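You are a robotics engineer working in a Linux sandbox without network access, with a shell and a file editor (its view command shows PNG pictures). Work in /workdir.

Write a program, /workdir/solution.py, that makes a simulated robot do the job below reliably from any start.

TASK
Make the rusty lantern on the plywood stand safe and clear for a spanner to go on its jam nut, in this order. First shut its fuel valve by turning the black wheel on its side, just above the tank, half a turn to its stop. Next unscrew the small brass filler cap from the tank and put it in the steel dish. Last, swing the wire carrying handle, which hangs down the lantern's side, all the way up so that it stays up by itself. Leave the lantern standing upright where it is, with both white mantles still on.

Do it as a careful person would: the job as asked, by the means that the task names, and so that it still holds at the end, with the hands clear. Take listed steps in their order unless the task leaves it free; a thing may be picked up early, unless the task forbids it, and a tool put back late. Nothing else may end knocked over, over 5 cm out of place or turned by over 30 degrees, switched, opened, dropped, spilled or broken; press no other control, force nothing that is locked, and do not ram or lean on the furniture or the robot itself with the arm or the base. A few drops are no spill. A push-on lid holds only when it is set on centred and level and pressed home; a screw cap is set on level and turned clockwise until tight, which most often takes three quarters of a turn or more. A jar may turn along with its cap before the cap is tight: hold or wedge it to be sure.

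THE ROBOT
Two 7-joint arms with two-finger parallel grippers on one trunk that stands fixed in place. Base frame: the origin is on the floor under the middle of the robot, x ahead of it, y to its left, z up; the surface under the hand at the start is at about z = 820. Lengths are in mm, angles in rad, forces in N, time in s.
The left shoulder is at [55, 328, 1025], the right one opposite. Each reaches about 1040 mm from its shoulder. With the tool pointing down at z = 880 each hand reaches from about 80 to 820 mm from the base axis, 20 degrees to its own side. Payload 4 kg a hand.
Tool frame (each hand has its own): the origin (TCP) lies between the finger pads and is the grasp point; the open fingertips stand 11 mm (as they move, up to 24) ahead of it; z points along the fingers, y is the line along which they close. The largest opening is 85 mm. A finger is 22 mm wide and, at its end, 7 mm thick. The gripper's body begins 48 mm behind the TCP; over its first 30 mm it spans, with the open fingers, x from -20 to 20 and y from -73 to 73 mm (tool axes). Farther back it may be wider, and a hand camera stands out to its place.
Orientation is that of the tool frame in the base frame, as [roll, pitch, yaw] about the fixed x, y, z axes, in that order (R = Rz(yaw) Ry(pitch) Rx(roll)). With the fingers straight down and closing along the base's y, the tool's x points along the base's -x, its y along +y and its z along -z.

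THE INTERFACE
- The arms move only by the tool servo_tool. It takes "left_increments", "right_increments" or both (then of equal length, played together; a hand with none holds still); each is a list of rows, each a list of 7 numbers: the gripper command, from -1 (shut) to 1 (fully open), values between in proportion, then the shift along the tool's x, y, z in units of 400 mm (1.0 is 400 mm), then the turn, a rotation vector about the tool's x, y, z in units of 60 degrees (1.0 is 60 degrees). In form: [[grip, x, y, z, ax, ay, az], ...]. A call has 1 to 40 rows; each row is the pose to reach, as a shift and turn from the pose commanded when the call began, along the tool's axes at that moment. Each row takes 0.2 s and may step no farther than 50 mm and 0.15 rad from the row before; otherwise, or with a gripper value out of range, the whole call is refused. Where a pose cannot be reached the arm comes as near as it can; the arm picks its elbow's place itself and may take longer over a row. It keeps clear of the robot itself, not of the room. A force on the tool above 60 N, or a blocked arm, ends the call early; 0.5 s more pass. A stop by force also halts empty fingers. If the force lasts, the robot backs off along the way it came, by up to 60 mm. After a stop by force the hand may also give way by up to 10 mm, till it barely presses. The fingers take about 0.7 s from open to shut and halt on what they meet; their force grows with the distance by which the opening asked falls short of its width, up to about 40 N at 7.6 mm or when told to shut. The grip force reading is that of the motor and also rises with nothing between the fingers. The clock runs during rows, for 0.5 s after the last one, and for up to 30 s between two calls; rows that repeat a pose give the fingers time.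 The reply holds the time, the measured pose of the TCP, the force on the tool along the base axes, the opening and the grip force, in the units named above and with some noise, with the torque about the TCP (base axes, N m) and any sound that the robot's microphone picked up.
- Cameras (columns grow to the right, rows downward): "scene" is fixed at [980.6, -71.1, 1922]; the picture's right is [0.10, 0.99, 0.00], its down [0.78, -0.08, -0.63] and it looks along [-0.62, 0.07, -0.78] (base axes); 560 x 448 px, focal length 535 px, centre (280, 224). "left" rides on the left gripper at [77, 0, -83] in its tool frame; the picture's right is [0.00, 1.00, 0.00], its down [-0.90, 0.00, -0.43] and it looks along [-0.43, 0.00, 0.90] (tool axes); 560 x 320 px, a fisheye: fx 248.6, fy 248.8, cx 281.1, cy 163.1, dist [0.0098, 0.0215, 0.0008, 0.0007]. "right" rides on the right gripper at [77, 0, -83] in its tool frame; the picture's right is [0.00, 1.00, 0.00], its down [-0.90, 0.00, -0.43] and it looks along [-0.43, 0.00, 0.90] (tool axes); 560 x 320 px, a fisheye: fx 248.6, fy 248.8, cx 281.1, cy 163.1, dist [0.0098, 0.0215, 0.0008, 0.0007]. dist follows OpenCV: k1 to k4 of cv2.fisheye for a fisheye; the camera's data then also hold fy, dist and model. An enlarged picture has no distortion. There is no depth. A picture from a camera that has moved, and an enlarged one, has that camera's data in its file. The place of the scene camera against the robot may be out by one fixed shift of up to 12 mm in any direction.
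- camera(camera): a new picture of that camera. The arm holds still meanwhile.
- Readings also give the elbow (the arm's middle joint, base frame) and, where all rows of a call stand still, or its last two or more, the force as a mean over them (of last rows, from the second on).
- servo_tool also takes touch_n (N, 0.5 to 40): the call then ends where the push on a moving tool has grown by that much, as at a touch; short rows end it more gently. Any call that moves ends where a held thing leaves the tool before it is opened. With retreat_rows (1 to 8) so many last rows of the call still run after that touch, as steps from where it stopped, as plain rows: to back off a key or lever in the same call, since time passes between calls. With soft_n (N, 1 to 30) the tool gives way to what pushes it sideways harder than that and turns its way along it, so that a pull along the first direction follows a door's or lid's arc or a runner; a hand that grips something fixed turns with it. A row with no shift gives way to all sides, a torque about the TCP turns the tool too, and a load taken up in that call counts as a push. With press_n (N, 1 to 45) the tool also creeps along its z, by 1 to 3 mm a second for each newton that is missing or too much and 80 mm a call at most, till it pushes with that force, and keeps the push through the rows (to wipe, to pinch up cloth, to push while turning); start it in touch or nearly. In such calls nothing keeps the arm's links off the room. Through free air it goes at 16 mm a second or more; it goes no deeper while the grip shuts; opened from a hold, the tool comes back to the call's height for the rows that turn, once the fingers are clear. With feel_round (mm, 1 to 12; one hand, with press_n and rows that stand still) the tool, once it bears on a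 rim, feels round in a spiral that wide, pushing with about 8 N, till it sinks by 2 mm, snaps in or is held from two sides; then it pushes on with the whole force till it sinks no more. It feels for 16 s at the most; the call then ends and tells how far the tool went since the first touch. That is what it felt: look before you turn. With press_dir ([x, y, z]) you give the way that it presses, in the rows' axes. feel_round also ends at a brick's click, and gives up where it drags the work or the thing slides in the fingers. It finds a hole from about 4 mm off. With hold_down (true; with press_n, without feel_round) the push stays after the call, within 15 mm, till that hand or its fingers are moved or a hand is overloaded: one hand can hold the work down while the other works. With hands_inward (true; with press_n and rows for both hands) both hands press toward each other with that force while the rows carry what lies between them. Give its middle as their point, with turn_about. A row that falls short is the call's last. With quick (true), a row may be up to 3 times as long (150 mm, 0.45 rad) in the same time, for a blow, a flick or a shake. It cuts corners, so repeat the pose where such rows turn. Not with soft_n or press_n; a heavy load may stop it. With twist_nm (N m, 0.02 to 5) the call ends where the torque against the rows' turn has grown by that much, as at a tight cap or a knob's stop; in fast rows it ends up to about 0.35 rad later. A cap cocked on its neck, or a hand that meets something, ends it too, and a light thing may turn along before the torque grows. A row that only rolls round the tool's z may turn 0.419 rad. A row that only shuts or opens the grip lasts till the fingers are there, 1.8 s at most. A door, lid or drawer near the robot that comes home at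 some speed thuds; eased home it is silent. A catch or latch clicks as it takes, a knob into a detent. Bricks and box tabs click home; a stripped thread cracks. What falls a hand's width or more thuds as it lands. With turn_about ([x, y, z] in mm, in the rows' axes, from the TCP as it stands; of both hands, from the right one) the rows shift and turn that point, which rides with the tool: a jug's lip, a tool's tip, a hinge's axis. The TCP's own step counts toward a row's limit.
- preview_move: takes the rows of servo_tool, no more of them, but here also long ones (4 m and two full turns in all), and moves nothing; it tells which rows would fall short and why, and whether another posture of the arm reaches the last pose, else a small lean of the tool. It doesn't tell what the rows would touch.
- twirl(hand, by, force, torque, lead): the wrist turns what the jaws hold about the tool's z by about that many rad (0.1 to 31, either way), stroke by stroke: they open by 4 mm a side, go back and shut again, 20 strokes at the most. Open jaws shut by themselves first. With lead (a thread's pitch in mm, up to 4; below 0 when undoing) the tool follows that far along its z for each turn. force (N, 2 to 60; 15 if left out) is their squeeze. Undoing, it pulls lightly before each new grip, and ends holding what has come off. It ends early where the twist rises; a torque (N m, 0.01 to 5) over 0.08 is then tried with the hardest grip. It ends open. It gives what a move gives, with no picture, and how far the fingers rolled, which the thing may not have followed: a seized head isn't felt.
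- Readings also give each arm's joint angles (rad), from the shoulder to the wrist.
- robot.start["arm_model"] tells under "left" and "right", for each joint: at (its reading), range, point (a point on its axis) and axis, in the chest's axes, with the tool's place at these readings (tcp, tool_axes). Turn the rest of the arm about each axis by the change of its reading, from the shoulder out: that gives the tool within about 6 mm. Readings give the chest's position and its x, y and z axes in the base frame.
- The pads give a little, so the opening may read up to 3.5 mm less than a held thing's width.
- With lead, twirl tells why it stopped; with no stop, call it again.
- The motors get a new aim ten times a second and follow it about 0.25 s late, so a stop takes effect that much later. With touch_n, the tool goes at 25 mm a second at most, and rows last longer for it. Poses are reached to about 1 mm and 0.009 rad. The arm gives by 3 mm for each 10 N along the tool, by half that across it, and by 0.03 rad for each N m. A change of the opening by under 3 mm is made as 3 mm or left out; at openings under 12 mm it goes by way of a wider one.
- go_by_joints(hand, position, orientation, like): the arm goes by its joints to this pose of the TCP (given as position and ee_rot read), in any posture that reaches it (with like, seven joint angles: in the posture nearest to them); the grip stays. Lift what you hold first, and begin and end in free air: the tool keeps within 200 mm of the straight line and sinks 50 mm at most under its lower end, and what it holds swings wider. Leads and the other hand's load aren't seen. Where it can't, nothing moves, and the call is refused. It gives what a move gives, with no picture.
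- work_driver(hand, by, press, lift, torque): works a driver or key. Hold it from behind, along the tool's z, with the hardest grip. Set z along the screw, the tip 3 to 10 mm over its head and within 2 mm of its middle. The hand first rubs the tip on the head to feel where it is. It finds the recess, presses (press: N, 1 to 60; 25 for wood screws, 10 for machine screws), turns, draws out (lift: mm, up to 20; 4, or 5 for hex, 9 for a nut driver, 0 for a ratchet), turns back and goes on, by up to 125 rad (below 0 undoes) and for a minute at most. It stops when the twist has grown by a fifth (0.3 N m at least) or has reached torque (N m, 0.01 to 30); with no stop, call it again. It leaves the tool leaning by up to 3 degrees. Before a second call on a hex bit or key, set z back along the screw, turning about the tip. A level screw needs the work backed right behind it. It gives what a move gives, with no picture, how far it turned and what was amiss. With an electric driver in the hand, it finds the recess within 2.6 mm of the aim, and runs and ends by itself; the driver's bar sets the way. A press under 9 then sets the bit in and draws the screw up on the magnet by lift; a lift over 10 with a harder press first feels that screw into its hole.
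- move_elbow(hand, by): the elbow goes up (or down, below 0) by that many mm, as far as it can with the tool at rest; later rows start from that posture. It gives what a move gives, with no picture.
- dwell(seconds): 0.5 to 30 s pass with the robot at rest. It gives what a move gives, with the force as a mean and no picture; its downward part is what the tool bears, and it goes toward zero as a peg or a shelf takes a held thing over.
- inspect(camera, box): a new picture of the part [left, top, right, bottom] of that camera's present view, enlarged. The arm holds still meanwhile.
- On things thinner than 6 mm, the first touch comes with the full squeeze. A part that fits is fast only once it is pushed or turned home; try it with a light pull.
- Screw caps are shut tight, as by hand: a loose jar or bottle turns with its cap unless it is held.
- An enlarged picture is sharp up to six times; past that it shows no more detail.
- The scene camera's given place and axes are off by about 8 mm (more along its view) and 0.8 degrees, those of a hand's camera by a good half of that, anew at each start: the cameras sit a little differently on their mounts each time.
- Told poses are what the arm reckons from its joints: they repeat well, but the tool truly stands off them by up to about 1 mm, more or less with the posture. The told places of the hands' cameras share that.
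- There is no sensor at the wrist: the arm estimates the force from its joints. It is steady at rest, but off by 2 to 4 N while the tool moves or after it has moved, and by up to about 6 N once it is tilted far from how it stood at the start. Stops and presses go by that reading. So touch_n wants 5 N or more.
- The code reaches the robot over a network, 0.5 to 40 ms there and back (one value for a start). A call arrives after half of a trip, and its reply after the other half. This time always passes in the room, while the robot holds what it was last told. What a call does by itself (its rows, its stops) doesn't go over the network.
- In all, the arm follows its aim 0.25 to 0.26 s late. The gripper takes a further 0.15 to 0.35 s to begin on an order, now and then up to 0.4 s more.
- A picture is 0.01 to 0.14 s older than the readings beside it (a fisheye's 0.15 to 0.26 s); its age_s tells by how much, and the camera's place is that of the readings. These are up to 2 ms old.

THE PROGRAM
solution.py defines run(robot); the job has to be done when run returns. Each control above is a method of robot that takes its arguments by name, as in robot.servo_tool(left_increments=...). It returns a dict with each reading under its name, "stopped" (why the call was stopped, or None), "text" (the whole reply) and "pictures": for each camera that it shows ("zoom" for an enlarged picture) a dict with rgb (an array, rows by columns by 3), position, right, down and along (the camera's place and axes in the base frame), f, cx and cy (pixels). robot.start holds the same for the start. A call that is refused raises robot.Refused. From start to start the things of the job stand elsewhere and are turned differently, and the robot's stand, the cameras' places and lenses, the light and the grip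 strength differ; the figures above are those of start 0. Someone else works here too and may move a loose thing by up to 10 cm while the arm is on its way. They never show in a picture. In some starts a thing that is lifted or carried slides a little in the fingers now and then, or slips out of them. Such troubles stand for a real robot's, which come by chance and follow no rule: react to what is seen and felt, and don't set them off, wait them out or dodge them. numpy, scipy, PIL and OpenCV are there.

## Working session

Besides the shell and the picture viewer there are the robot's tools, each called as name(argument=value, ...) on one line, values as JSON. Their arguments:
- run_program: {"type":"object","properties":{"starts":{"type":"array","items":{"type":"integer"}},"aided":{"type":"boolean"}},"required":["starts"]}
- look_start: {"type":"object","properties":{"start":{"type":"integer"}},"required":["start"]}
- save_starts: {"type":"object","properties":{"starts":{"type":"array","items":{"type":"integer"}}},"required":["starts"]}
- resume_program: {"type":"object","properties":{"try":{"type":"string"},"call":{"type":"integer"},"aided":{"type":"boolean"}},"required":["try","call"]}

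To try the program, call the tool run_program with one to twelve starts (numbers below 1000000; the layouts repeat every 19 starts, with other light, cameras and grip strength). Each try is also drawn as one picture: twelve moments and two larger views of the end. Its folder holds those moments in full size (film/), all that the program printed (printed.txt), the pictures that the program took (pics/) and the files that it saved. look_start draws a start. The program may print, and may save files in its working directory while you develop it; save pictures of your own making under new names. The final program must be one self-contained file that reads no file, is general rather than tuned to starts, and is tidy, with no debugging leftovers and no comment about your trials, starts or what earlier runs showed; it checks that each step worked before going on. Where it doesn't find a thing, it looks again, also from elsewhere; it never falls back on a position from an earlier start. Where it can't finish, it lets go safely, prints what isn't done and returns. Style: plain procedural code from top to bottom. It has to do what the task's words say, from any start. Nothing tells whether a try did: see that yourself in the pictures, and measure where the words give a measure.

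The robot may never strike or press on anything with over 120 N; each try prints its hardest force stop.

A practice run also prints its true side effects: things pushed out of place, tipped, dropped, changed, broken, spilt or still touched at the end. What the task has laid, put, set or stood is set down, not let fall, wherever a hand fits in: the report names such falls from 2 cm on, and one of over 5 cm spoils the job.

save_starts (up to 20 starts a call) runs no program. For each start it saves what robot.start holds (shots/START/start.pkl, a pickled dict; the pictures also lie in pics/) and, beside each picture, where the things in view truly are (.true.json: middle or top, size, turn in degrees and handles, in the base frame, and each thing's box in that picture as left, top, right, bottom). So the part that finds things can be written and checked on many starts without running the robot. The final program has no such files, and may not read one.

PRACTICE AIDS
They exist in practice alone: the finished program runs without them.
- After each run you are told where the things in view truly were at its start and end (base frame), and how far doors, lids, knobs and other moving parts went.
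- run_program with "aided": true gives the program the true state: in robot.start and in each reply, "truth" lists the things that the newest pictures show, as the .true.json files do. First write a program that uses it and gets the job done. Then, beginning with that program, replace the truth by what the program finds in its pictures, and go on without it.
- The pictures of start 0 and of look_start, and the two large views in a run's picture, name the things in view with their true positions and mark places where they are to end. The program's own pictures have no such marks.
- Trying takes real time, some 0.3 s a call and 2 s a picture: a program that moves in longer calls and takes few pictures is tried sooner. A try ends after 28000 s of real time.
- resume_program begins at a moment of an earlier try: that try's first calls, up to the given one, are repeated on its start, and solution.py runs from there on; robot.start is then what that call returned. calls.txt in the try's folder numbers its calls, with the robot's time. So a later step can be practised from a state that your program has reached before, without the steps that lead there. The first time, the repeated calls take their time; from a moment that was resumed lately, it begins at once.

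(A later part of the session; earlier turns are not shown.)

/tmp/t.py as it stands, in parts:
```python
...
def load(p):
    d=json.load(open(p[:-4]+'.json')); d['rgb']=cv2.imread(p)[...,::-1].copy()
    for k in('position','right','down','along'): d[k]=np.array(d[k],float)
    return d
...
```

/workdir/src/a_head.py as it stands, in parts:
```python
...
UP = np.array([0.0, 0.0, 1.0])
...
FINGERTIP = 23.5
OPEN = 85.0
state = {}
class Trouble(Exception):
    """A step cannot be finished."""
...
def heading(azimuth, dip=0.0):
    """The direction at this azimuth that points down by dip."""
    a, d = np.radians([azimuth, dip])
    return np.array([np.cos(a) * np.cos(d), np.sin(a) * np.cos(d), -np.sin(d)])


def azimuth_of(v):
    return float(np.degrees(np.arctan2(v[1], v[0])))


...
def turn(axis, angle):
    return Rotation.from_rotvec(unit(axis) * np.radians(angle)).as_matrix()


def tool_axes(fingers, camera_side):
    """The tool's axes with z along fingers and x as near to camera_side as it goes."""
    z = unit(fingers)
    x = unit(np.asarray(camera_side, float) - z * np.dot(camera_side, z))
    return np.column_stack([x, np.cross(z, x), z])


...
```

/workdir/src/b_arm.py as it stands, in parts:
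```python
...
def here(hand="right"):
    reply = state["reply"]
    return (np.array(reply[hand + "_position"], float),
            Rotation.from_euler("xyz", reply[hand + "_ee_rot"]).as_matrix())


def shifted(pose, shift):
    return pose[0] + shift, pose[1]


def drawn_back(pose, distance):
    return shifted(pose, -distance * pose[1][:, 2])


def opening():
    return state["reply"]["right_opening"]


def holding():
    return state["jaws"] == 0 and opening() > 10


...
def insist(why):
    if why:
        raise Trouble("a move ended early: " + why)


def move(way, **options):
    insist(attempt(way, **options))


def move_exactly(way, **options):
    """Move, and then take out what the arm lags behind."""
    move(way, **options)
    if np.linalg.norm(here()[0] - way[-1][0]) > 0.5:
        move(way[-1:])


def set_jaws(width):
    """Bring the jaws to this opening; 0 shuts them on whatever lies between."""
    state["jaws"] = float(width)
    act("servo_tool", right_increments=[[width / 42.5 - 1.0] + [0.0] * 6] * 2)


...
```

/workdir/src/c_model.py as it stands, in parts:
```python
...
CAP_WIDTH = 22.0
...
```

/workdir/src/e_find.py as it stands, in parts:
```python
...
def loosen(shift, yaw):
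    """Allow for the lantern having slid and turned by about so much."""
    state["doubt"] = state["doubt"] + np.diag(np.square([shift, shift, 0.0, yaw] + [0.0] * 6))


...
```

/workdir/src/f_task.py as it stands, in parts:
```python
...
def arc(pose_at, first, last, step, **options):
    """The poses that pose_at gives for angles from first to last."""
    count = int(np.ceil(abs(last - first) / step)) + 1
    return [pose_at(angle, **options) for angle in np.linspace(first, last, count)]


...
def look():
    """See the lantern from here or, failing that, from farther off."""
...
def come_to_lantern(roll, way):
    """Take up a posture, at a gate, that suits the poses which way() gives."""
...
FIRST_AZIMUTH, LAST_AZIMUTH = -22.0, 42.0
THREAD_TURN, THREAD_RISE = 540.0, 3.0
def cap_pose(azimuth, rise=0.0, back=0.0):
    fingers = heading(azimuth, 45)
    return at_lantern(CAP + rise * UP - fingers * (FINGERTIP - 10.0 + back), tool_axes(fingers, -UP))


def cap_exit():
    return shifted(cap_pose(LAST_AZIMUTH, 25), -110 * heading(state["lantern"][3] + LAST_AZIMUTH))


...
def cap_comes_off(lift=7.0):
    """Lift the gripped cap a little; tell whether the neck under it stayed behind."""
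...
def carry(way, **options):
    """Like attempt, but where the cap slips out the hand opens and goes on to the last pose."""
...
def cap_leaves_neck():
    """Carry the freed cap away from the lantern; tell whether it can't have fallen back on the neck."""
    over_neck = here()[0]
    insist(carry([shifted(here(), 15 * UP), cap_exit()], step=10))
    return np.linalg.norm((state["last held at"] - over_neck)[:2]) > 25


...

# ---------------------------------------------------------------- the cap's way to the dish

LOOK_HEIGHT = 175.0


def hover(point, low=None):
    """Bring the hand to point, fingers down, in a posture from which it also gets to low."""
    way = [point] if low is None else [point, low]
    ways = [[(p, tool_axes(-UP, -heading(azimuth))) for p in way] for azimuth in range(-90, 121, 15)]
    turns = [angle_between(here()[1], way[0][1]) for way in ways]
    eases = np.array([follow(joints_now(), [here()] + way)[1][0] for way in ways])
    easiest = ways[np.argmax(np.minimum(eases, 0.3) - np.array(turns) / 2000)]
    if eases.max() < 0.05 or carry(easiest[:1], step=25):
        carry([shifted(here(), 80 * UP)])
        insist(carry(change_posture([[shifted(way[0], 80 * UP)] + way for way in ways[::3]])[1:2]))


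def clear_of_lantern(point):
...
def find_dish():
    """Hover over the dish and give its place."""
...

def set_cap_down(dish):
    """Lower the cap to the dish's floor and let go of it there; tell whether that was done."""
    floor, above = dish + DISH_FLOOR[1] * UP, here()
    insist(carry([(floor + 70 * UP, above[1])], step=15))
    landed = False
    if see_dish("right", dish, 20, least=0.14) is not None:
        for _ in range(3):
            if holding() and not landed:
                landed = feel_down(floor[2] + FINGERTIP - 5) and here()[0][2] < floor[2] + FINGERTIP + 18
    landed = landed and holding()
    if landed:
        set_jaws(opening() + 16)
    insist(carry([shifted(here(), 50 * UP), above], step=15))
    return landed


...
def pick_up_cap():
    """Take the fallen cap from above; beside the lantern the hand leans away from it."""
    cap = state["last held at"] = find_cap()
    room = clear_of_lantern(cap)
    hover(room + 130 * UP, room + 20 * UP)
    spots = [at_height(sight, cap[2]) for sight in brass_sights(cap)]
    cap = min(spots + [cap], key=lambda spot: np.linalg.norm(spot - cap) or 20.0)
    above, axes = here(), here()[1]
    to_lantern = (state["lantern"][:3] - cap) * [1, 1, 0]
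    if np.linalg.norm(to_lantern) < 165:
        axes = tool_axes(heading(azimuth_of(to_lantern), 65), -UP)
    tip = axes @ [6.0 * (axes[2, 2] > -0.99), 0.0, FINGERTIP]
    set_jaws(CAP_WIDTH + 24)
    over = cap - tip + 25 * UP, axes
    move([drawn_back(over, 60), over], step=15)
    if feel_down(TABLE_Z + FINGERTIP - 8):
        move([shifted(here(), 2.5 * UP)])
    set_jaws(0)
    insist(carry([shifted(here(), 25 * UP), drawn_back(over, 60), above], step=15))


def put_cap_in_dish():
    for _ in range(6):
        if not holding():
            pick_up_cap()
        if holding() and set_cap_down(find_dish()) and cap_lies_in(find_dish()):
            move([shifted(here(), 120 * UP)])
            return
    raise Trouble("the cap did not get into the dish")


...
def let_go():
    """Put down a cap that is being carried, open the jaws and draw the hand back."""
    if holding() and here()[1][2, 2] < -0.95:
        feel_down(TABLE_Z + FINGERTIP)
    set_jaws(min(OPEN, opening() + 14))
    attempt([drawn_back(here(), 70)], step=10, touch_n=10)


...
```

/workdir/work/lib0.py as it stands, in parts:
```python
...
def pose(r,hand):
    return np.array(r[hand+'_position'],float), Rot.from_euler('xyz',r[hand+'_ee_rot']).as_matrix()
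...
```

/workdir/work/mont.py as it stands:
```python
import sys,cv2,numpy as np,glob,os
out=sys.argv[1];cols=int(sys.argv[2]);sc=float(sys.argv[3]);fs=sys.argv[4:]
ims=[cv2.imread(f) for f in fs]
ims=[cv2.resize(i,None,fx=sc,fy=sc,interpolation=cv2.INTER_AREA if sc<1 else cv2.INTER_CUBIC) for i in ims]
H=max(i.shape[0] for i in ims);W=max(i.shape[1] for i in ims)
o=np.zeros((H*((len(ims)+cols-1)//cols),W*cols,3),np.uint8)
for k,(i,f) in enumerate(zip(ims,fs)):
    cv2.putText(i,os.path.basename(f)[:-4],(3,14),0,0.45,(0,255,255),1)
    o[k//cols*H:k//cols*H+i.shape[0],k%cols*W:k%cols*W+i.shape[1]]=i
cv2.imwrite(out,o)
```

```bash
cd /workdir; cat work/dev.py work/dev_drop.py work/build.sh; ls runs | tail -30; ls runs/025_start7 runs/025_start9; tail -60 runs/025_start7/log.txt
```

```text
_log=[]
def _p(*a):
    with open('log.txt','a') as f: print(*a,file=f)
np.set_printoptions(precision=1,suppress=True,linewidth=250)
def _tr():
    r=state['robot'].camera(camera='right');o={}
    for t in r.get('truth',[]):
        if t['name'] in('fuel valve wheel','pressure lantern','filler cap','lantern bail'): o[t['name']]=(t['centre'],t.get('now',t.get('yaw')),t.get('tilt'))
    return ' | '.join(f'{k.split()[-1]} {v[0]} {v[1]} {v[2] or ""}' for k,v in sorted(o.items()))
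def _wrap(name,info=lambda:'',truth=False):
    f=globals()[name]
    def g(*a,**k):
        r=f(*a,**k);p=state['reply']
        _p(f"{p['time_s']:.0f} {name} -> {r if not isinstance(r,list) else len(r)} {info()} {_tr() if truth else ''}")
        return r
    globals()[name]=g
_m=[]
_fv=fit_view
def fit_view(*a):
    r=_fv(*a);_m.append(round(float(r[0]),2));return r
def _pop():
    o=list(_m);_m.clear();return o
_ft=lambda:f"op {opening()} F {state['reply']['right_ft_force']} T {state['reply']['right_ft_torque']} p {here()[0]}"
_wrap('see_lantern',lambda:f"{_pop()} {state['lantern']} m {state['mount'][:3]}")
_wrap('spot_lantern',lambda:state.get('lantern'))
_wrap('see_dish',lambda:(state['dbg'][1][:3],state['dbg'][2][:3]))
_wrap('see_swing',lambda:np.round(state['dbg'][::6],1).tolist()+[round(float(state['dbg'].max()),2)],True)
_wrap('turn_wheel',_ft,True)
_wrap('turn_between')
_wrap('cap_comes_off',lambda:state['dbg'],True)
_wrap('feel_down',_ft,True)
_wrap('cap_lies_in',truth=True)
_wrap('find_cap',truth=True)
_wrap('pick_up_cap',_ft,True)
_wrap('brass_sights')
_act=act
def act(tool,**k):
    r=_act(tool,**k)
    if r['stopped'] or 'out of reach' in r['text'] or 'thud' in r['text']: _p('   !',r['time_s'],tool,(r['stopped'] or '')[:90],'REACH' if 'out of reach' in r['text'] else '','THUD' if 'thud' in r['text'] else '',here()[0],opening())
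    return r

_DROP={}
_attempt=attempt
def attempt(way, **k):
    if _DROP.get('left') is not None and holding() and 'touch_n' not in k:
        p0=here(); poses=in_steps(p0,way,k.get('step',40.0),7.0); last=p0[0]
        for n,(p,R) in enumerate(poses):
            _DROP['left']-=np.linalg.norm(p-last); last=p
            if _DROP['left']<=0:
                _DROP['left']=None
                _attempt(poses[:n+1],**k)
                act('servo_tool',right_increments=[[-0.2]+[0.0]*6]*3)
                act('servo_tool',right_increments=[[-1.0]+[0.0]*6]*6)
                _p('DROPPED at',here()[0],opening(),_tr())
                return 'slipped'
    return _attempt(way,**k)
_cl=cap_leaves_neck
def cap_leaves_neck():
    if 'left' not in _DROP:
        key=(int(round(state['lantern'][0]/50)*50),int(round(state['lantern'][1]/50)*50))
        _DROP['left']=DROPS[key]
    r=_cl(); _p('leaves',r); return r
cd /workdir; cat src/a_head.py src/b_arm.py src/c_model.py src/d_see.py src/e_find.py src/f_task.py $1 > solution.py
019_start8
019_start9
020_start6
020_start7
020_start8
021_start10
021_start11
021_start12
021_start13
021_start14
021_start9
022_start1015
022_start1016
022_start1017
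022_start1018
022_start1019
022_start1020
022_start1021
022_start1022
023_start1016
023_start1018
023_start6
024_start1016
024_start11
024_start14
024_start7
025_start13
025_start6
025_start7
025_start9
runs/025_start7:
calls.txt
film
film.png
log.txt
pics
printed.txt
solution.py

runs/025_start9:
calls.txt
film
film.png
log.txt
pics
printed.txt
solution.py
10 see_lantern -> True [0.52, 0.52, 0.51, 0.51] [649.4 148.6 884.3   0.4] m [ 0.   0.  -0.1] 
10 spot_lantern -> True [649.4 148.6 884.3   0.4] 
14 see_dish -> [336. -26. 820.] ([0.61, 0.39, 0.24], [0.53, 0.36, 0.47]) 
29 see_lantern -> True [0.47, 0.47, 0.47, 0.27, 0.28] [650.8 148.8 884.4   0.3] m [-0.5  1.3 -0.1] 
38 see_lantern -> True [0.55, 0.55, 0.55, 0.22, 0.29] [649.1 147.6 885.9   0.2] m [-0.3  1.2 -3.6] 
45 see_lantern -> True [0.61, 0.61, 0.61, 0.38, 0.34] [649.9 149.1 885.2   0.2] m [ 0.2  1.1 -2.3] 
55 see_lantern -> True [0.59, 0.59, 0.59, 0.33, 0.33] [650.2 149.5 885.2   0.1] m [ 0.4  0.8 -2.3] 
58 turn_between -> 0.0  
76 turn_wheel -> None op 38.4 F [-2.7, 0.4, 1.3] T [-0.24, 0.06, -0.47] p [659.  -19.7 989. ] cap [564.0, 146.0, 968.0] -90.0  | wheel [656.0, 73.0, 989.0] -0.0  | bail [671.0, 108.0, 1003.0] -0.0  | lantern [641.0, 149.0, 1052.0] -90.0 
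84 see_lantern -> True [0.58, 0.58, 0.58, 0.31, 0.27] [651.8 149.5 885.3   0.4] m [ 0.4  0.8 -2.4] 
88 turn_between -> 180.0  
109 see_lantern -> True [0.54, 0.54, 0.54, 0.26, 0.32] [651.7 149.2 885.3   0.4] m [ 0.3  0.8 -2.4] 
114 see_lantern -> True [0.51, 0.51, 0.51, 0.28, 0.31] [651.8 149.4 885.2   0.4] m [ 0.3  0.8 -2.4] 
120 see_lantern -> True [0.49, 0.49, 0.49, 0.18, 0.23] [651.9 149.4 885.2   0.4] m [ 0.3  0.9 -2.5] 
139 see_lantern -> True [0.49, 0.49, 0.49, 0.19, 0.22] [653.  149.8 885.2   1.3] m [ 0.3  0.9 -2.5] 
232 cap_comes_off -> True (np.float32(0.7820151), np.float32(0.063695446)) cap [567.0, 144.0, 977.0] 125.0  | wheel [660.0, 74.0, 989.0] 0.0  | bail [675.0, 109.0, 1003.0] -0.0  | lantern [643.0, 150.0, 1052.0] -88.0 
DROPPED at [ 558.9  138.4 1000. ] 7.2 cap [566.0, 144.0, 971.0] 122.0  | wheel [660.0, 74.0, 989.0] 0.0  | bail [674.0, 109.0, 1003.0] -0.0  | lantern [643.0, 150.0, 1052.0] -88.0 
leaves False
247 see_lantern -> True [0.47, 0.47, 0.47, 0.19, 0.25] [653.7 149.8 885.2   1.8] m [ 0.3  0.9 -2.5] 
265 cap_comes_off -> True (np.float32(0.788576), np.float32(0.18493986)) cap [568.0, 142.0, 979.0] -175.0  | wheel [676.0, 188.0, 989.0] 0.0  | bail [653.0, 218.0, 1003.0] -0.0  | lantern [602.0, 212.0, 1052.0] -29.0 
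leaves True
272 see_dish -> [324. -46. 820.] ([0.59, 0.2, 0.2], [0.85, 0.78, 0.71]) 
   ! 274.1 servo_tool stopped in row 7 (right hand): the held thing left the tool; the commanded pose is now the   [324.9 -44.4 909.5] 0.0
277 see_dish -> [320. -46. 820.] ([0.33, 0.15, 0.09], [0.63, 0.53, 0.65]) 
284 brass_sights -> 2  
287 brass_sights -> 1  
287 find_cap -> [293.7 -65.2 829. ]  cap [292.0, -66.0, 843.0] 154.0  | wheel [676.0, 188.0, 989.0] 0.0  | bail [653.0, 218.0, 1003.0] -0.0  | lantern [602.0, 212.0, 1052.0] -29.0 
290 brass_sights -> 1  
   ! 298.0 servo_tool stopped in row 18 (right hand): the force on the tool changed by as much as was asked; the   [296.7 -64.6 855.5] 46.0
298 feel_down -> True op 46.0 F [-0.7, 0.1, 1.9] T [0.1, 0.03, 0.05] p [296.7 -64.6 855.5] cap [292.0, -66.0, 843.0] 154.0  | wheel [676.0, 188.0, 989.0] 0.0  | bail [653.0, 218.0, 1003.0] -0.0  | lantern [602.0, 212.0, 1052.0] -29.0 
302 pick_up_cap -> None op 22.0 F [-0.8, 0.5, -0.7] T [-0.04, -0.12, -0.22] p [294.3 -66.5 959.7] cap [291.0, -70.0, 947.0] 150.0  | wheel [676.0, 188.0, 989.0] 0.0  | bail [653.0, 218.0, 1003.0] -0.0  | lantern [602.0, 212.0, 1052.0] -29.0 
305 see_dish -> [320. -46. 820.] ([0.53, 0.19, 0.17], [0.88, 0.75, 0.76]) 
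308 see_dish -> [320. -46. 820.] ([0.35, 0.11, 0.1], [0.48, 0.43, 0.54]) 
   ! 315.5 servo_tool stopped in row 33 (right hand): the force on the tool changed by as much as was asked; the   [319.7 -45.9 857.8] 22.0
316 feel_down -> True op 22.0 F [-0.5, -0.3, 1.7] T [0.08, 0.04, -0.01] p [319.7 -45.9 857.8] cap [317.0, -49.0, 845.0] 150.0  | wheel [676.0, 188.0, 989.0] 0.0  | bail [653.0, 218.0, 1003.0] -0.0  | lantern [602.0, 212.0, 1052.0] -29.0 
322 see_dish -> [320. -46. 820.] ([0.57, 0.2, 0.19], [0.89, 0.27, 0.28]) 
323 brass_sights -> 1  
323 cap_lies_in -> True  cap [317.0, -50.0, 843.0] 150.0  | wheel [676.0, 188.0, 989.0] 0.0  | bail [653.0, 218.0, 1003.0] -0.0  | lantern [602.0, 212.0, 1052.0] -29.0 
345 see_lantern -> True [0.12, 0.27, 0.44, 0.2, 0.44] [607.5 218.4 885.2  61. ] m [ 0.3  0.9 -2.5] 
```

```bash
cd /workdir; tail -22 runs/025_start9/log.txt | cut -c1-260; ls runs/025_start9/pics | tail -12; echo; tail -14 runs/025_start13/log.txt | cut -c1-220
```

```text
55 see_lantern -> True [0.58, 0.58, 0.58, 0.31, 0.31] [649.2 199.3 885.5  -0. ] m [-4.4 -0.6 -3.4] 
59 turn_between -> 0.0  
   ! 72.8 servo_tool stopped in row 12 (right hand): the torque grew by the amount asked; the commanded pose is   [653.8 100.3 989.6] 26.0
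76 turn_wheel -> None op 38.0 F [1.7, -1.4, 0.5] T [0.03, 0.25, 0.27] p [657.   30.2 989.7] cap [562.0, 199.0, 968.0] -91.0  | wheel [652.0, 125.0, 989.0] 0.6  | bail [668.0, 159.0, 1003.0] -0.0  | lantern [639.0, 201.0, 1052.0] -91.0 
84 see_lantern -> True [0.58, 0.58, 0.58, 0.39, 0.39] [648.6 201.2 885.4  -0.7] m [-4.4 -0.6 -3.4] 
87 turn_between -> 180.0  
108 see_lantern -> True [0.62, 0.62, 0.62, 0.38, 0.39] [648.5 200.5 885.4  -0.7] m [-4.4 -0.5 -3.6] 
114 see_lantern -> True [0.51, 0.51, 0.51, 0.27, 0.26] [648.7 200.2 885.4  -0.7] m [-4.4 -0.2 -4. ] 
120 see_lantern -> True [0.49, 0.49, 0.49, 0.19, 0.21] [648.7 200.1 885.4  -0.7] m [-4.4 -0.1 -4.2] 
138 see_lantern -> True [0.48, 0.48, 0.48, 0.18, 0.21] [648.1 200.  885.3  -0.1] m [-4.4 -0.1 -4.2] 
231 cap_comes_off -> True (np.float32(0.70826167), np.float32(0.07085419)) cap [563.0, 198.0, 978.0] 127.0  | wheel [656.0, 126.0, 989.0] 0.6  | bail [671.0, 160.0, 1003.0] -0.0  | lantern [640.0, 202.0, 1052.0] -89.0 
DROPPED at [541.3 178.8 999.9] 0.0 cap [580.0, 181.0, 829.0] 59.0  | wheel [656.0, 126.0, 989.0] 0.6  | bail [671.0, 160.0, 1003.0] -0.0  | lantern [640.0, 202.0, 1052.0] -89.0 
leaves False
245 see_lantern -> True [0.42, 0.42, 0.43, 0.19, 0.24] [649.8 200.8 885.3   0.5] m [-4.4 -0.  -4.2] 
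264 brass_sights -> 0  
268 brass_sights -> 0  
271 brass_sights -> 1  
   ! 272.7 servo_tool  REACH  [ 419.6  201.6 1080.5] 85.2
   ! 274.6 servo_tool  REACH  [ 419.5  200.1 1088.9] 85.2
   ! 275.9 servo_tool  REACH  [ 419.3  200.  1097.2] 85.2
281 brass_sights -> 0  
284 brass_sights -> 0  
163_zoom.json
163_zoom.png
175_right.json
175_right.png
178_right.json
178_right.png
182_right.json
182_right.png
189_right.json
189_right.png
192_right.json
192_right.png

   ! 262.7 servo_tool stopped in row 26 (right hand): the force on the tool changed by as much as was asked; the   [586.8 168.2 908.3] 46.3
263 feel_down -> True op 46.3 F [1.1, -1.1, 0.8] T [0.13, 0.01, 0.01] p [586.8 168.2 908.3] cap [591.0, 171.0, 894.0] 119.0  | wheel [707.0, 125.0, 989.0] 0.0  | bail [721.0, 160.0, 1003.0] -0.0  | lantern [689.0, 200.0,
268 pick_up_cap -> None op 22.1 F [1.1, 0.1, -0.6] T [0.24, 0.12, -0.28] p [ 478.6  140.  1020.8] cap [476.0, 142.0, 1004.0] 72.0 25 | wheel [707.0, 125.0, 989.0] 0.0  | bail [721.0, 160.0, 1003.0] -0.0  | lantern [689.0
273 see_dish -> [ 376. -146.  820.] ([0.58, 0.2, 0.17], [0.88, 0.22, 0.79]) 
276 see_dish -> [ 376. -146.  820.] ([0.35, 0.1, 0.06], [0.5, 0.51, 0.45]) 
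   ! 283.0 servo_tool stopped in row 30 (right hand): the force on the tool changed by as much as was asked; the   [ 376.3 -145.8  864.4] 22.1
283 feel_down -> True op 22.1 F [0.4, -0.7, 0.7] T [0.05, -0.04, -0.03] p [ 376.3 -145.8  864.4] cap [375.0, -148.0, 847.0] 162.0 25 | wheel [707.0, 125.0, 989.0] 0.0  | bail [721.0, 160.0, 1003.0] -0.0  | lantern [689.0
289 see_dish -> [ 376. -146.  820.] ([0.63, 0.22, 0.17], [0.97, 0.23, 0.85]) 
290 brass_sights -> 1  
290 cap_lies_in -> True  cap [372.0, -151.0, 843.0] 163.0  | wheel [707.0, 125.0, 989.0] 0.0  | bail [721.0, 160.0, 1003.0] -0.0  | lantern [689.0, 200.0, 1052.0] -87.0 
308 see_lantern -> True [0.47, 0.47, 0.47, 0.31, 0.31] [699.2 198.7 885.    3. ] m [-2.1 -0.7 -0.2] 
315 see_lantern -> True [0.41, 0.41, 0.41, 0.11, 0.2] [699.2 199.1 885.    3. ] m [-2.  -0.8 -0.3] 
345 see_swing -> 179.25 [-0.0, -0.0, -0.0, 0.0, 0.1, 0.0, 0.1, 0.2, 0.4, 0.5, 0.4, 0.3, 0.1, 0.1, 0.1, 0.1, 0.1, 0.1, 0.0, 0.51] wheel [708.0, 125.0, 989.0] 0.0  | bail [698.0, 200.0, 1251.0] 158.8  | lantern [690.0, 200
348 see_swing -> 179.0 [-0.1, -0.1, -0.1, -0.0, 0.0, 0.1, 0.1, 0.2, 0.4, 0.4, 0.4, 0.3, 0.1, 0.1, 0.1, 0.1, 0.1, 0.1, 0.0, 0.43] wheel [708.0, 125.0, 989.0] 0.0  | bail [698.0, 200.0, 1251.0] 158.8  | lantern [690.0, 200
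```

```bash
cd /workdir; python3 work/mont.py /tmp/m.png 2 1.0 runs/025_start9/pics/175_right.png runs/025_start9/pics/178_right.png runs/025_start9/pics/182_right.png runs/025_start9/pics/189_right.png runs/025_start9/pics/192_right.png start0/pics/000_scene.png
```

```text
(no output)
```

View /tmp/m.png

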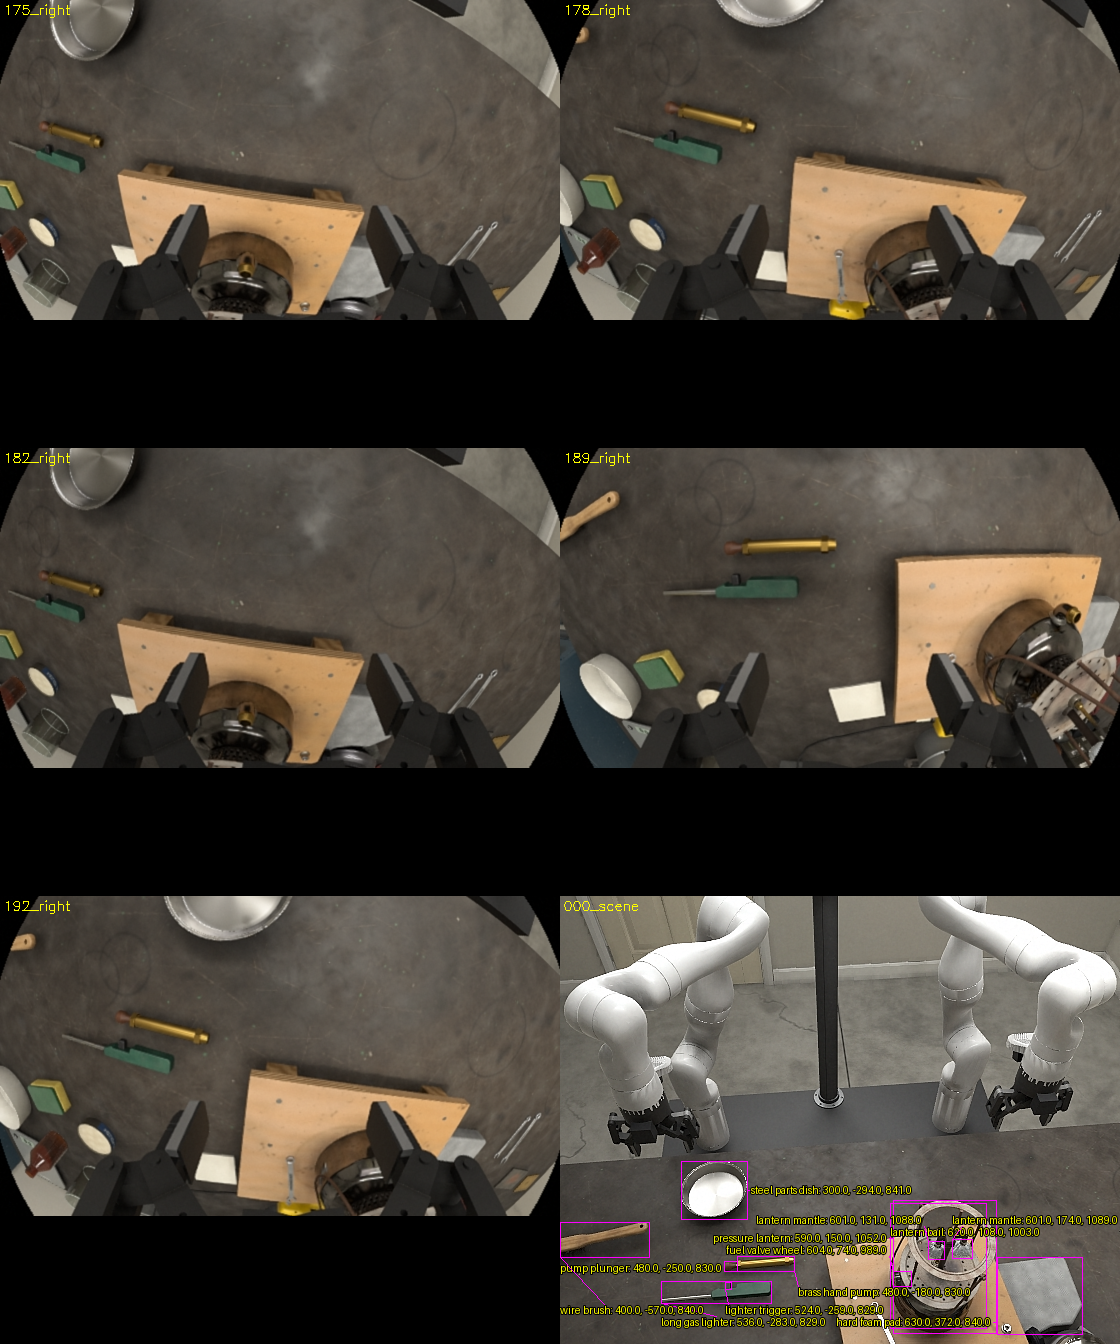

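```bash
cd /workdir; python3 - <<'EOF'
p='src/f_task.py'
s=open(p).read()
a=s.index('def cap_leaves_neck():')
b=s.index("# ---------------------------------------------------------------- the cap's way to the dish")
new='''def aim_at_cap(azimuth, rise):
    """Draw back for a new look, then come up to the cap at this azimuth."""
    move([drawn_back(here(), 30), cap_pose(5, rise, 100)])
    set_jaws(OPEN)
    look()
    set_jaws(CAP_WIDTH + 13)
    move([cap_pose(azimuth, rise, 30)])


def grip_cap(azimuth, rise):
    """Shut the jaws where the cap should be; tell whether it is between them."""
    move_exactly([cap_pose(azimuth, rise)], step=10)
    set_jaws(0)
    return abs(opening() - CAP_WIDTH) < 3


def take_cap_away():
    """Carry the freed cap clear of the lantern. If it falls back on the neck, lift it without a twist."""
    for _ in range(3):
        over_neck = here()[0]
        insist(carry([shifted(here(), 15 * UP), cap_exit()], step=10))
        if np.linalg.norm((state["last held at"] - over_neck)[:2]) > 25:
            return
        aim_at_cap(LAST_AZIMUTH, THREAD_RISE)
        if not (grip_cap(LAST_AZIMUTH, THREAD_RISE) and cap_comes_off()):
            set_jaws(CAP_WIDTH + 13)
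            move([drawn_back(here(), 30), cap_exit()])
            return
    raise Trouble("the cap keeps falling back on the neck")


def unscrew_cap():
    come_to_lantern(180, cap_way)
    move([cap_pose(35, back=110)])
    look()
    turned, sure = 0.0, False
    for _ in range(20):
        rise = THREAD_RISE * min(1.0, turned / THREAD_TURN)
        if not sure:
            aim_at_cap(FIRST_AZIMUTH, rise)
        gripped = grip_cap(FIRST_AZIMUTH, rise)
        sure = gripped and turned > 0
        if gripped:
            move(arc(cap_pose, FIRST_AZIMUTH, LAST_AZIMUTH, 4, rise=rise))
            turned += LAST_AZIMUTH - FIRST_AZIMUTH
        loosen(5.0, 3.0)
        if gripped and turned > THREAD_TURN and cap_comes_off():
            take_cap_away()
            return
        set_jaws(CAP_WIDTH + 13)
        if sure:
            move(arc(cap_pose, LAST_AZIMUTH, FIRST_AZIMUTH, 6, rise=rise))
    raise Trouble("the cap did not come off")


'''
s=s[:a]+new+s[b:]
open(p,'w').write(s)
p='work/dev_drop.py'
s=open(p).read().replace('cap_leaves_neck','take_cap_away')
open(p,'w').write(s)
EOF
grep -n "274\.\|27[0-4]\." runs/025_start7/calls.txt | cut -c1-250 | tail; cat runs/025_start7/printed.txt
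(cat work/dev.py work/dev_drop.py; echo "DROPS={(650,150):14,(650,200):12,(700,200):16,(700,150):10,(600,200):14,(600,150):14}") > /tmp/d.py; sh work/build.sh /tmp/d.py; python3 -c "import solution"
```

```text
156:156 271.0 s servo_tool
157:157 272.0 s dwell
158:158 272.0 s camera
159:159 274.1 s servo_tool
Not done: raise the handle (the arm cannot reach).
```

run_program(starts=[7,9], aided=true)

```text
start 7: the program ran to its end; ended at 343 s after 197 calls; force stops 0; side effects: none; picture: runs/026_start7/film.png
truly, at the start (base frame, mm): fuel valve wheel middle [654.0, 74.0, 989.0], turned to 180.0 degrees (shut 0.0, open 180.0); pressure lantern middle [640.0, 150.0, 1052.0], turned -90.0 degrees; parts dish top [321.0, -47.0, 834.0], turned 90.0 degrees; lantern bail middle [670.0, 108.0, 1003.0], turned to -0.0 degrees (shut 0.0, open 160.0); filler cap middle [563.0, 147.0, 968.0], turned -90.0 degrees; lantern mantle middle [651.0, 174.0, 1089.0], turned -90.0 degrees; looped generator tube middle [630.0, 146.0, 1069.0], turned -90.0 degrees; right mantle holder middle [651.0, 129.0, 1112.0], turned to -0.0 degrees (shut 0.0, open 8.0); generator jam nut middle [642.0, 144.0, 1023.0], turned to 0.0 degrees (shut 0.0, open 1440.0); lantern mantle middle [651.0, 131.0, 1088.0], turned -90.0 degrees; pump plunger middle [530.0, -250.0, 830.0], slid to 0.0 (shut 0.0, open 90.0); lighter trigger middle [574.0, -259.0, 829.0], slid to -0.0 (shut 0.0, open 9.0); brass hand pump middle [530.0, -180.0, 830.0], turned 90.0 degrees; long gas lighter middle [586.0, -283.0, 829.0], turned -90.0 degrees; wire brush middle [450.0, -570.0, 840.0], turned -82.0 degrees; hard foam pad middle [680.0, 372.0, 840.0], turned -90.0 degrees
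truly, at the end (base frame, mm): fuel valve wheel middle [659.0, 74.0, 989.0], turned to 0.0 degrees (shut 0.0, open 180.0); pressure lantern middle [642.0, 150.0, 1052.0], turned -88.0 degrees; parts dish top [321.0, -47.0, 834.0], turned 90.0 degrees; lantern bail middle [650.0, 150.0, 1251.0], turned to 159.4 degrees (shut 0.0, open 160.0); right mantle holder middle [654.0, 130.0, 1112.0], turned to 0.0 degrees (shut 0.0, open 8.0); left mantle holder middle [653.0, 173.0, 1112.0], turned to 0.0 degrees (shut 0.0, open 8.0); lantern mantle middle [654.0, 131.0, 1088.0], turned -88.0 degrees; looped generator tube middle [632.0, 145.0, 1069.0], turned -88.0 degrees; lantern mantle middle [653.0, 174.0, 1089.0], turned -88.0 degrees
truly, parts that move: fuel valve wheel turns from 0 (shut) to 180 (open) degrees: 180 at the start, -0 to 180 on the way, 0 at the end; lantern bail turns from 0 (shut) to 160 (open) degrees: -0 at the start, -0 to 159.4 on the way, 159.4 at the end; right mantle holder turns from 0 (shut) to 8 (open) degrees: -0 at the start, -0 to -0 on the way, 0 at the end; generator jam nut turns from 0 (shut) to 1440 (open) degrees: 0 at the start, 0 to 0 on the way, 0 at the end; pump plunger slides from 0 (shut) to 90 (open) mm: 0 at the start, 0 to 0 on the way, 0 at the end; lighter trigger slides from 0 (shut) to 9 (open) mm: -0 at the start, -0 to -0 on the way, -0 at the end; left mantle holder turns from 0 (shut) to 8 (open) degrees: 0 at the start, 0 to 0 on the way, 0 at the end; cable tie tail turns from 0 (shut) to -80 (open) degrees: -0 at the start, -0 to -0 on the way, -0 at the end
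The valve is shut, the cap lies in the dish and the handle stands up.

start 9: the program ran to its end; ended at 348 s after 202 calls; force stops 0; side effects: none; picture: runs/026_start9/film.png
truly, at the start (base frame, mm): fuel valve wheel middle [654.0, 124.0, 989.0], turned to 180.0 degrees (shut 0.0, open 180.0); pressure lantern middle [640.0, 200.0, 1052.0], turned -90.0 degrees; parts dish top [323.0, -84.0, 834.0], turned -144.0 degrees; lantern bail middle [670.0, 158.0, 1003.0], turned to -0.0 degrees (shut 0.0, open 160.0); filler cap middle [563.0, 197.0, 968.0], turned -90.0 degrees; lantern mantle middle [651.0, 224.0, 1089.0], turned -90.0 degrees; looped generator tube middle [630.0, 196.0, 1069.0], turned -90.0 degrees; right mantle holder middle [651.0, 179.0, 1112.0], turned to -0.0 degrees (shut 0.0, open 8.0); lantern mantle middle [651.0, 181.0, 1088.0], turned -90.0 degrees; generator jam nut middle [642.0, 194.0, 1023.0], turned to 0.0 degrees (shut 0.0, open 1440.0); pump plunger middle [530.0, -200.0, 830.0], slid to 0.0 (shut 0.0, open 90.0); wire brush middle [450.0, -520.0, 840.0], turned -82.0 degrees; lighter trigger middle [574.0, -209.0, 829.0], slid to -0.0 (shut 0.0, open 9.0); steel parts dish middle [323.0, -84.0, 841.0], turned -144.0 degrees; brass hand pump middle [530.0, -130.0, 830.0], turned 90.0 degrees; long gas lighter middle [586.0, -233.0, 829.0], turned -90.0 degrees
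truly, at the end (base frame, mm): fuel valve wheel middle [658.0, 125.0, 989.0], turned to 0.0 degrees (shut 0.0, open 180.0); pressure lantern middle [640.0, 200.0, 1052.0], turned -87.0 degrees; parts dish top [323.0, -84.0, 834.0], turned -144.0 degrees; lantern bail middle [648.0, 201.0, 1251.0], turned to 159.3 degrees (shut 0.0, open 160.0); right mantle holder middle [652.0, 180.0, 1112.0], turned to 0.0 degrees (shut 0.0, open 8.0); left mantle holder middle [650.0, 223.0, 1112.0], turned to 0.0 degrees (shut 0.0, open 8.0); lantern mantle middle [652.0, 182.0, 1088.0], turned -87.0 degrees; looped generator tube middle [630.0, 196.0, 1069.0], turned -87.0 degrees; lantern mantle middle [650.0, 225.0, 1089.0], turned -87.0 degrees; generator jam nut middle [642.0, 194.0, 1023.0], turned to 0.0 degrees (shut 0.0, open 1440.0)
truly, parts that move: fuel valve wheel turns from 0 (shut) to 180 (open) degrees: 180 at the start, -0 to 180 on the way, 0 at the end; lantern bail turns from 0 (shut) to 160 (open) degrees: -0 at the start, -0 to 159.3 on the way, 159.3 at the end; right mantle holder turns from 0 (shut) to 8 (open) degrees: -0 at the start, -0 to -0 on the way, 0 at the end; generator jam nut turns from 0 (shut) to 1440 (open) degrees: 0 at the start, 0 to 0 on the way, 0 at the end; pump plunger slides from 0 (shut) to 90 (open) mm: 0 at the start, 0 to 0 on the way, 0 at the end; lighter trigger slides from 0 (shut) to 9 (open) mm: -0 at the start, -0 to -0 on the way, -0 at the end; left mantle holder turns from 0 (shut) to 8 (open) degrees: 0 at the start, 0 to 0 on the way, 0 at the end; cable tie tail turns from 0 (shut) to -80 (open) degrees: -0 at the start, -0 to -0 on the way, -0 at the end
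The valve is shut, the cap lies in the dish and the handle stands up.
```

```bash
cd /workdir; for s in 7 9; do grep -A14 DROPPED runs/026_start$s/log.txt | cut -c1-170; echo; done
```

```text
DROPPED at [556.6 140.9 999.8] 7.2 cap [564.0, 147.0, 971.0] 121.0  | wheel [656.0, 75.0, 989.0] 0.0  | bail [672.0, 109.0, 1003.0] -0.0  | lantern [641.0, 151.0, 1052.0]
243 see_lantern -> True [0.47, 0.47, 0.47, 0.17, 0.24] [651.5 150.8 885.2   0.6] m [ 0.3  1.1 -2.5] 
255 cap_comes_off -> True (np.float32(0.68302363), np.float32(0.052660108)) cap [565.0, 146.0, 978.0] 121.0  | wheel [658.0, 74.0, 989.0] 0.0  | bail [673.0, 109.0, 1003.
leaves None
262 see_dish -> [324. -46. 820.] ([0.6, 0.21, 0.2], [0.79, 0.72, 0.65]) 
266 see_dish -> [324. -46. 820.] ([0.32, 0.09, 0.09], [0.51, 0.58, 0.45]) 
   ! 272.7 servo_tool stopped in row 32 (right hand): the force on the tool changed by as much as was asked; the   [324.5 -45.7 860.2] 22.0
273 feel_down -> True op 22.0 F [-1.3, 0.2, 1.2] T [0.08, -0.2, -0.06] p [324.5 -45.7 860.2] cap [326.0, -45.0, 848.0] 127.0 47 | wheel [658.0, 74.0, 989.0] 0.0  | bail [
279 see_dish -> [320. -46. 820.] ([0.58, 0.19, 0.19], [0.84, 0.27, 0.26]) 
280 brass_sights -> 1  
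280 cap_lies_in -> True  cap [317.0, -53.0, 843.0] 121.0  | wheel [658.0, 74.0, 989.0] 0.0  | bail [673.0, 109.0, 1003.0] -0.0  | lantern [642.0, 150.0, 1052.0] -89.0 
301 see_lantern -> True [0.47, 0.47, 0.47, 0.31, 0.29] [652.  150.2 885.1   0.7] m [ 0.1  1.  -2.3] 
309 see_lantern -> True [0.42, 0.42, 0.42, 0.15, 0.18] [652.2 149.9 885.1   0.7] m [-0.1  1.  -2.4] 
339 see_swing -> 180.75 [-0.0, -0.0, 0.0, 0.0, 0.0, 0.1, 0.2, 0.3, 0.4, 0.5, 0.5, 0.3, 0.2, 0.1, 0.1, 0.1, 0.1, 0.1, 0.1, 0.48] wheel [659.0, 74.0, 989.0] 0.0  | bail [65
342 see_swing -> 181.0 [-0.0, -0.0, -0.0, 0.0, 0.0, 0.1, 0.1, 0.2, 0.3, 0.3, 0.4, 0.3, 0.2, 0.1, 0.1, 0.0, 0.1, 0.1, 0.1, 0.37] wheel [659.0, 74.0, 989.0] 0.0  | bail [65

DROPPED at [554.9 190.3 999.9] 7.2 cap [562.0, 196.0, 971.0] 124.0  | wheel [655.0, 126.0, 989.0] 0.0  | bail [670.0, 160.0, 1003.0] -0.0  | lantern [639.0, 202.0, 1052.0
249 see_lantern -> True [0.47, 0.47, 0.47, 0.18, 0.24] [648.7 200.7 885.4   1.5] m [-4.5  0.1 -4.4] 
262 cap_comes_off -> True (np.float32(0.75248593), np.float32(0.12178971)) cap [563.0, 196.0, 978.0] 123.0  | wheel [656.0, 125.0, 989.0] 0.0  | bail [671.0, 160.0, 1003.
leaves None
270 see_dish -> [324. -86. 820.] ([0.63, 0.18, 0.18], [0.99, 0.27, 0.92]) 
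273 see_dish -> [324. -86. 820.] ([0.35, 0.1, 0.07], [0.55, 0.6, 0.48]) 
   ! 280.3 servo_tool stopped in row 33 (right hand): the force on the tool changed by as much as was asked; the   [324.6 -86.4 861. ] 22.0
280 feel_down -> True op 22.0 F [0.0, -0.7, 0.0] T [0.03, 0.05, -0.02] p [324.6 -86.4 861. ] cap [326.0, -85.0, 848.0] 128.0 45 | wheel [656.0, 125.0, 989.0] 0.0  | bail 
286 see_dish -> [324. -86. 820.] ([0.6, 0.22, 0.19], [0.94, 0.28, 0.31]) 
288 brass_sights -> 1  
288 cap_lies_in -> True  cap [318.0, -93.0, 843.0] 128.0  | wheel [656.0, 125.0, 989.0] 0.0  | bail [671.0, 160.0, 1003.0] -0.0  | lantern [640.0, 201.0, 1052.0] -88.0 
305 see_lantern -> True [0.46, 0.46, 0.46, 0.27, 0.27] [649.1 200.3 885.3   1.6] m [-4.6  0.  -4.1] 
313 see_lantern -> True [0.43, 0.43, 0.44, 0.16, 0.18] [649.1 200.1 885.3   1.6] m [-4.7 -0.  -4.3] 
343 see_swing -> 179.25 [-0.1, -0.0, 0.0, 0.1, 0.1, 0.1, 0.1, 0.1, 0.4, 0.5, 0.4, 0.3, 0.2, 0.1, 0.1, 0.1, 0.1, 0.1, 0.1, 0.49] wheel [658.0, 125.0, 989.0] 0.0  | bail [6
347 see_swing -> 179.0 [-0.1, -0.0, -0.0, -0.0, 0.1, 0.1, 0.0, 0.2, 0.4, 0.4, 0.4, 0.3, 0.1, 0.1, 0.1, 0.1, 0.1, 0.1, 0.1, 0.44] wheel [658.0, 125.0, 989.0] 0.0  | bail [
```

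```bash
cd /workdir; grep -H "feel_down -> True op 2" runs/0{17,18,19,20,21,23,26}_*/log.txt 2>/dev/null | sed -E 's/\| wheel.*//; s/runs\///; s/log.txt//' | cut -c1-190; grep -H "cap_lies_in" runs/0{19,20,21,23,26}_*/log.txt | sed -E 's/\| wheel.*//; s/runs\///; s/log.txt//' | cut -c1-120
```

```text
021_start10/:248 feel_down -> True op 22.0 F [-0.2, -0.6, 0.7] T [0.06, -0.02, 0.06] p [ 330.6 -244.   861.9] cap [332.0, -243.0, 848.0] 126.0 45 
021_start11/:250 feel_down -> True op 22.0 F [-0.4, 0.3, 1.7] T [-0.09, -0.21, 0.1] p [ 422.1 -255.9  860.5] cap [423.0, -255.0, 848.0] 128.0 46 
021_start12/:246 feel_down -> True op 22.1 F [0.8, -0.2, 0.4] T [-0.23, 0.16, -0.07] p [ 373.7 -195.5  860.8] cap [376.0, -193.0, 848.0] 126.0 48 
021_start13/:249 feel_down -> True op 22.1 F [-0.7, -0.3, 0.9] T [0.01, -0.07, 0.01] p [ 373.5 -144.5  861.2] cap [376.0, -143.0, 848.0] 128.0 49 
021_start14/:246 feel_down -> True op 21.9 F [-1.0, -1.0, 2.4] T [0.04, 0.06, 0.08] p [421.5 -87.7 858.6] cap [422.0, -86.0, 848.0] 125.0 45 
021_start9/:244 feel_down -> True op 22.0 F [0.5, -1.1, 1.2] T [0.1, 0.07, 0.06] p [320.8 -84.1 860.8] cap [322.0, -82.0, 848.0] 147.0 45 
026_start7/:273 feel_down -> True op 22.0 F [-1.3, 0.2, 1.2] T [0.08, -0.2, -0.06] p [324.5 -45.7 860.2] cap [326.0, -45.0, 848.0] 127.0 47 
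026_start9/:280 feel_down -> True op 22.0 F [0.0, -0.7, 0.0] T [0.03, 0.05, -0.02] p [324.6 -86.4 861. ] cap [326.0, -85.0, 848.0] 128.0 45 
021_start10/:256 cap_lies_in -> True  cap [325.0, -250.0, 843.0] 123.0  
021_start11/:257 cap_lies_in -> True  cap [414.0, -263.0, 843.0] 125.0  
021_start12/:255 cap_lies_in -> True  cap [367.0, -201.0, 843.0] 121.0  
021_start13/:257 cap_lies_in -> True  cap [366.0, -152.0, 843.0] 122.0  
021_start14/:254 cap_lies_in -> True  cap [414.0, -95.0, 843.0] 123.0  
021_start9/:252 cap_lies_in -> True  cap [318.0, -91.0, 843.0] 149.0  
026_start7/:280 cap_lies_in -> True  cap [317.0, -53.0, 843.0] 121.0  
026_start9/:288 cap_lies_in -> True  cap [318.0, -93.0, 843.0] 128.0  grep: runs/019_*/log.txt: No such file or directory
grep: runs/020_*/log.txt: No such file or directory
```

```bash
cd /workdir; cp -r src /tmp/src_before_lean; python3 - <<'EOF'
p='src/f_task.py'
s=open(p).read()
def rep(a,b):
    global s
    assert s.count(a)==1,(s.count(a),a)
    s=s.replace(a,b)
rep('''LOOK_HEIGHT = 175.0


def hover(point, low=None):
    """Bring the hand to point, fingers down, in a posture from which it also gets to low."""
    way = [point] if low is None else [point, low]
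    ways = [[(p, tool_axes(-UP, -heading(azimuth))) for p in way] for azimuth in range(-90, 121, 15)]
''','''LOOK_HEIGHT = 175.0
LEAN = 25.0


def leant(pose, lean):
    """The pose with the hand leaning over to its camera's side."""
    return pose[0], pose[1] @ turn([0.0, -1.0, 0.0], lean)


def hover(point, low=None):
    """Bring the hand to point, fingers down, in a posture from which it also gets to low and leans there."""
    way = [(point, 0.0)] if low is None else [(point, 0.0), (low, 0.0), (low, LEAN)]
    ways = [[leant((p, tool_axes(-UP, -heading(azimuth))), lean) for p, lean in way]
            for azimuth in range(-90, 121, 15)]
''')
rep('''def set_cap_down(dish):
    """Lower the cap to the dish's floor and let go of it there; tell whether that was done."""
''','''def set_cap_down(dish, lean):
    """Lower the cap, leant nearer to level, to the dish's floor and let go; tell whether that was done."""
''')
rep('''least=0.14) is not None:
        for _''','''least=0.14) is not None:
        carry([leant((floor + 55 * UP, above[1]), lean)])
        for _''')
rep('''    """Take the fallen cap from above; beside the lantern the hand leans away from it."""
''','''    """Take the fallen cap from above and give the hand's lean: beside the lantern it leans away."""
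''')
rep('''    above, axes = here(), here()[1]
''','''    above, axes, lean = here(), here()[1], 0.0
''')
rep('''        axes = tool_axes(heading(azimuth_of(to_lantern), 65), -UP)
    tip = axes @ [6.0 * (axes[2, 2] > -0.99), 0.0, FINGERTIP]
''','''        axes, lean = tool_axes(heading(azimuth_of(to_lantern), 90 - LEAN), -UP), LEAN
    tip = axes @ [6.0 * lean / LEAN, 0.0, FINGERTIP]
''')
rep('''drawn_back(over, 60), above], step=15))
''','''drawn_back(over, 60), above], step=15))
    return lean
''')
rep('''def put_cap_in_dish():
    for _ in range(6):
        if not holding():
            pick_up_cap()
        if holding() and set_cap_down(find_dish()) and''','''def put_cap_in_dish():
    lean = LEAN
    for _ in range(6):
        if not holding():
            lean = pick_up_cap()
        if holding() and set_cap_down(find_dish(), lean) and''')
rep("if holding() and here()[1][2, 2] < -0.95:","if holding() and here()[1][2, 2] < -0.85:")
open(p,'w').write(s)
EOF
sh work/build.sh work/dev.py; python3 -c "import solution"
python3 - <<'EOF'
import json,glob
for k in range(19):
    fs=glob.glob(f'/workdir/shots/{k}/pics/*scene*.true.json')
    if not fs: continue
    t=json.load(open(fs[0]))
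    t=t if isinstance(t,list) else t.get('things',t)
    o={x['name']:x.get('centre',x.get('top')) for x in t}
    print(k,o.get('steel parts dish') or o.get('parts dish'),o.get('pressure lantern'))
EOF
```

```text
0 [300.0, -294.0, 841.0] [590.0, 150.0, 1052.0]
1 [406.0, -74.0, 841.0] [690.0, 150.0, 1052.0]
2 [332.0, -119.0, 841.0] [640.0, 150.0, 1052.0]
3 [337.0, -265.0, 841.0] [640.0, 150.0, 1052.0]
4 [374.0, -312.0, 841.0] [590.0, 150.0, 1052.0]
5 [348.0, -373.0, 841.0] [690.0, 150.0, 1052.0]
6 [243.0, -79.0, 834.0] [590.0, 200.0, 1052.0]
7 [321.0, -47.0, 834.0] [640.0, 150.0, 1052.0]
8 [357.0, -257.0, 841.0] [640.0, 200.0, 1052.0]
9 [323.0, -84.0, 841.0] [640.0, 200.0, 1052.0]
10 [329.0, -245.0, 841.0] [640.0, 150.0, 1052.0]
11 [424.0, -256.0, 841.0] [690.0, 200.0, 1052.0]
12 [374.0, -196.0, 841.0] [640.0, 150.0, 1052.0]
13 [376.0, -143.0, 841.0] [690.0, 200.0, 1052.0]
14 [421.0, -86.0, 841.0] [690.0, 150.0, 1052.0]
15 [351.0, -204.0, 841.0] [640.0, 200.0, 1052.0]
16 [310.0, -258.0, 841.0] [640.0, 150.0, 1052.0]
17 [445.0, 27.0, 841.0] [690.0, 150.0, 1052.0]
18 [298.0, -57.0, 834.0] [590.0, 150.0, 1052.0]
```

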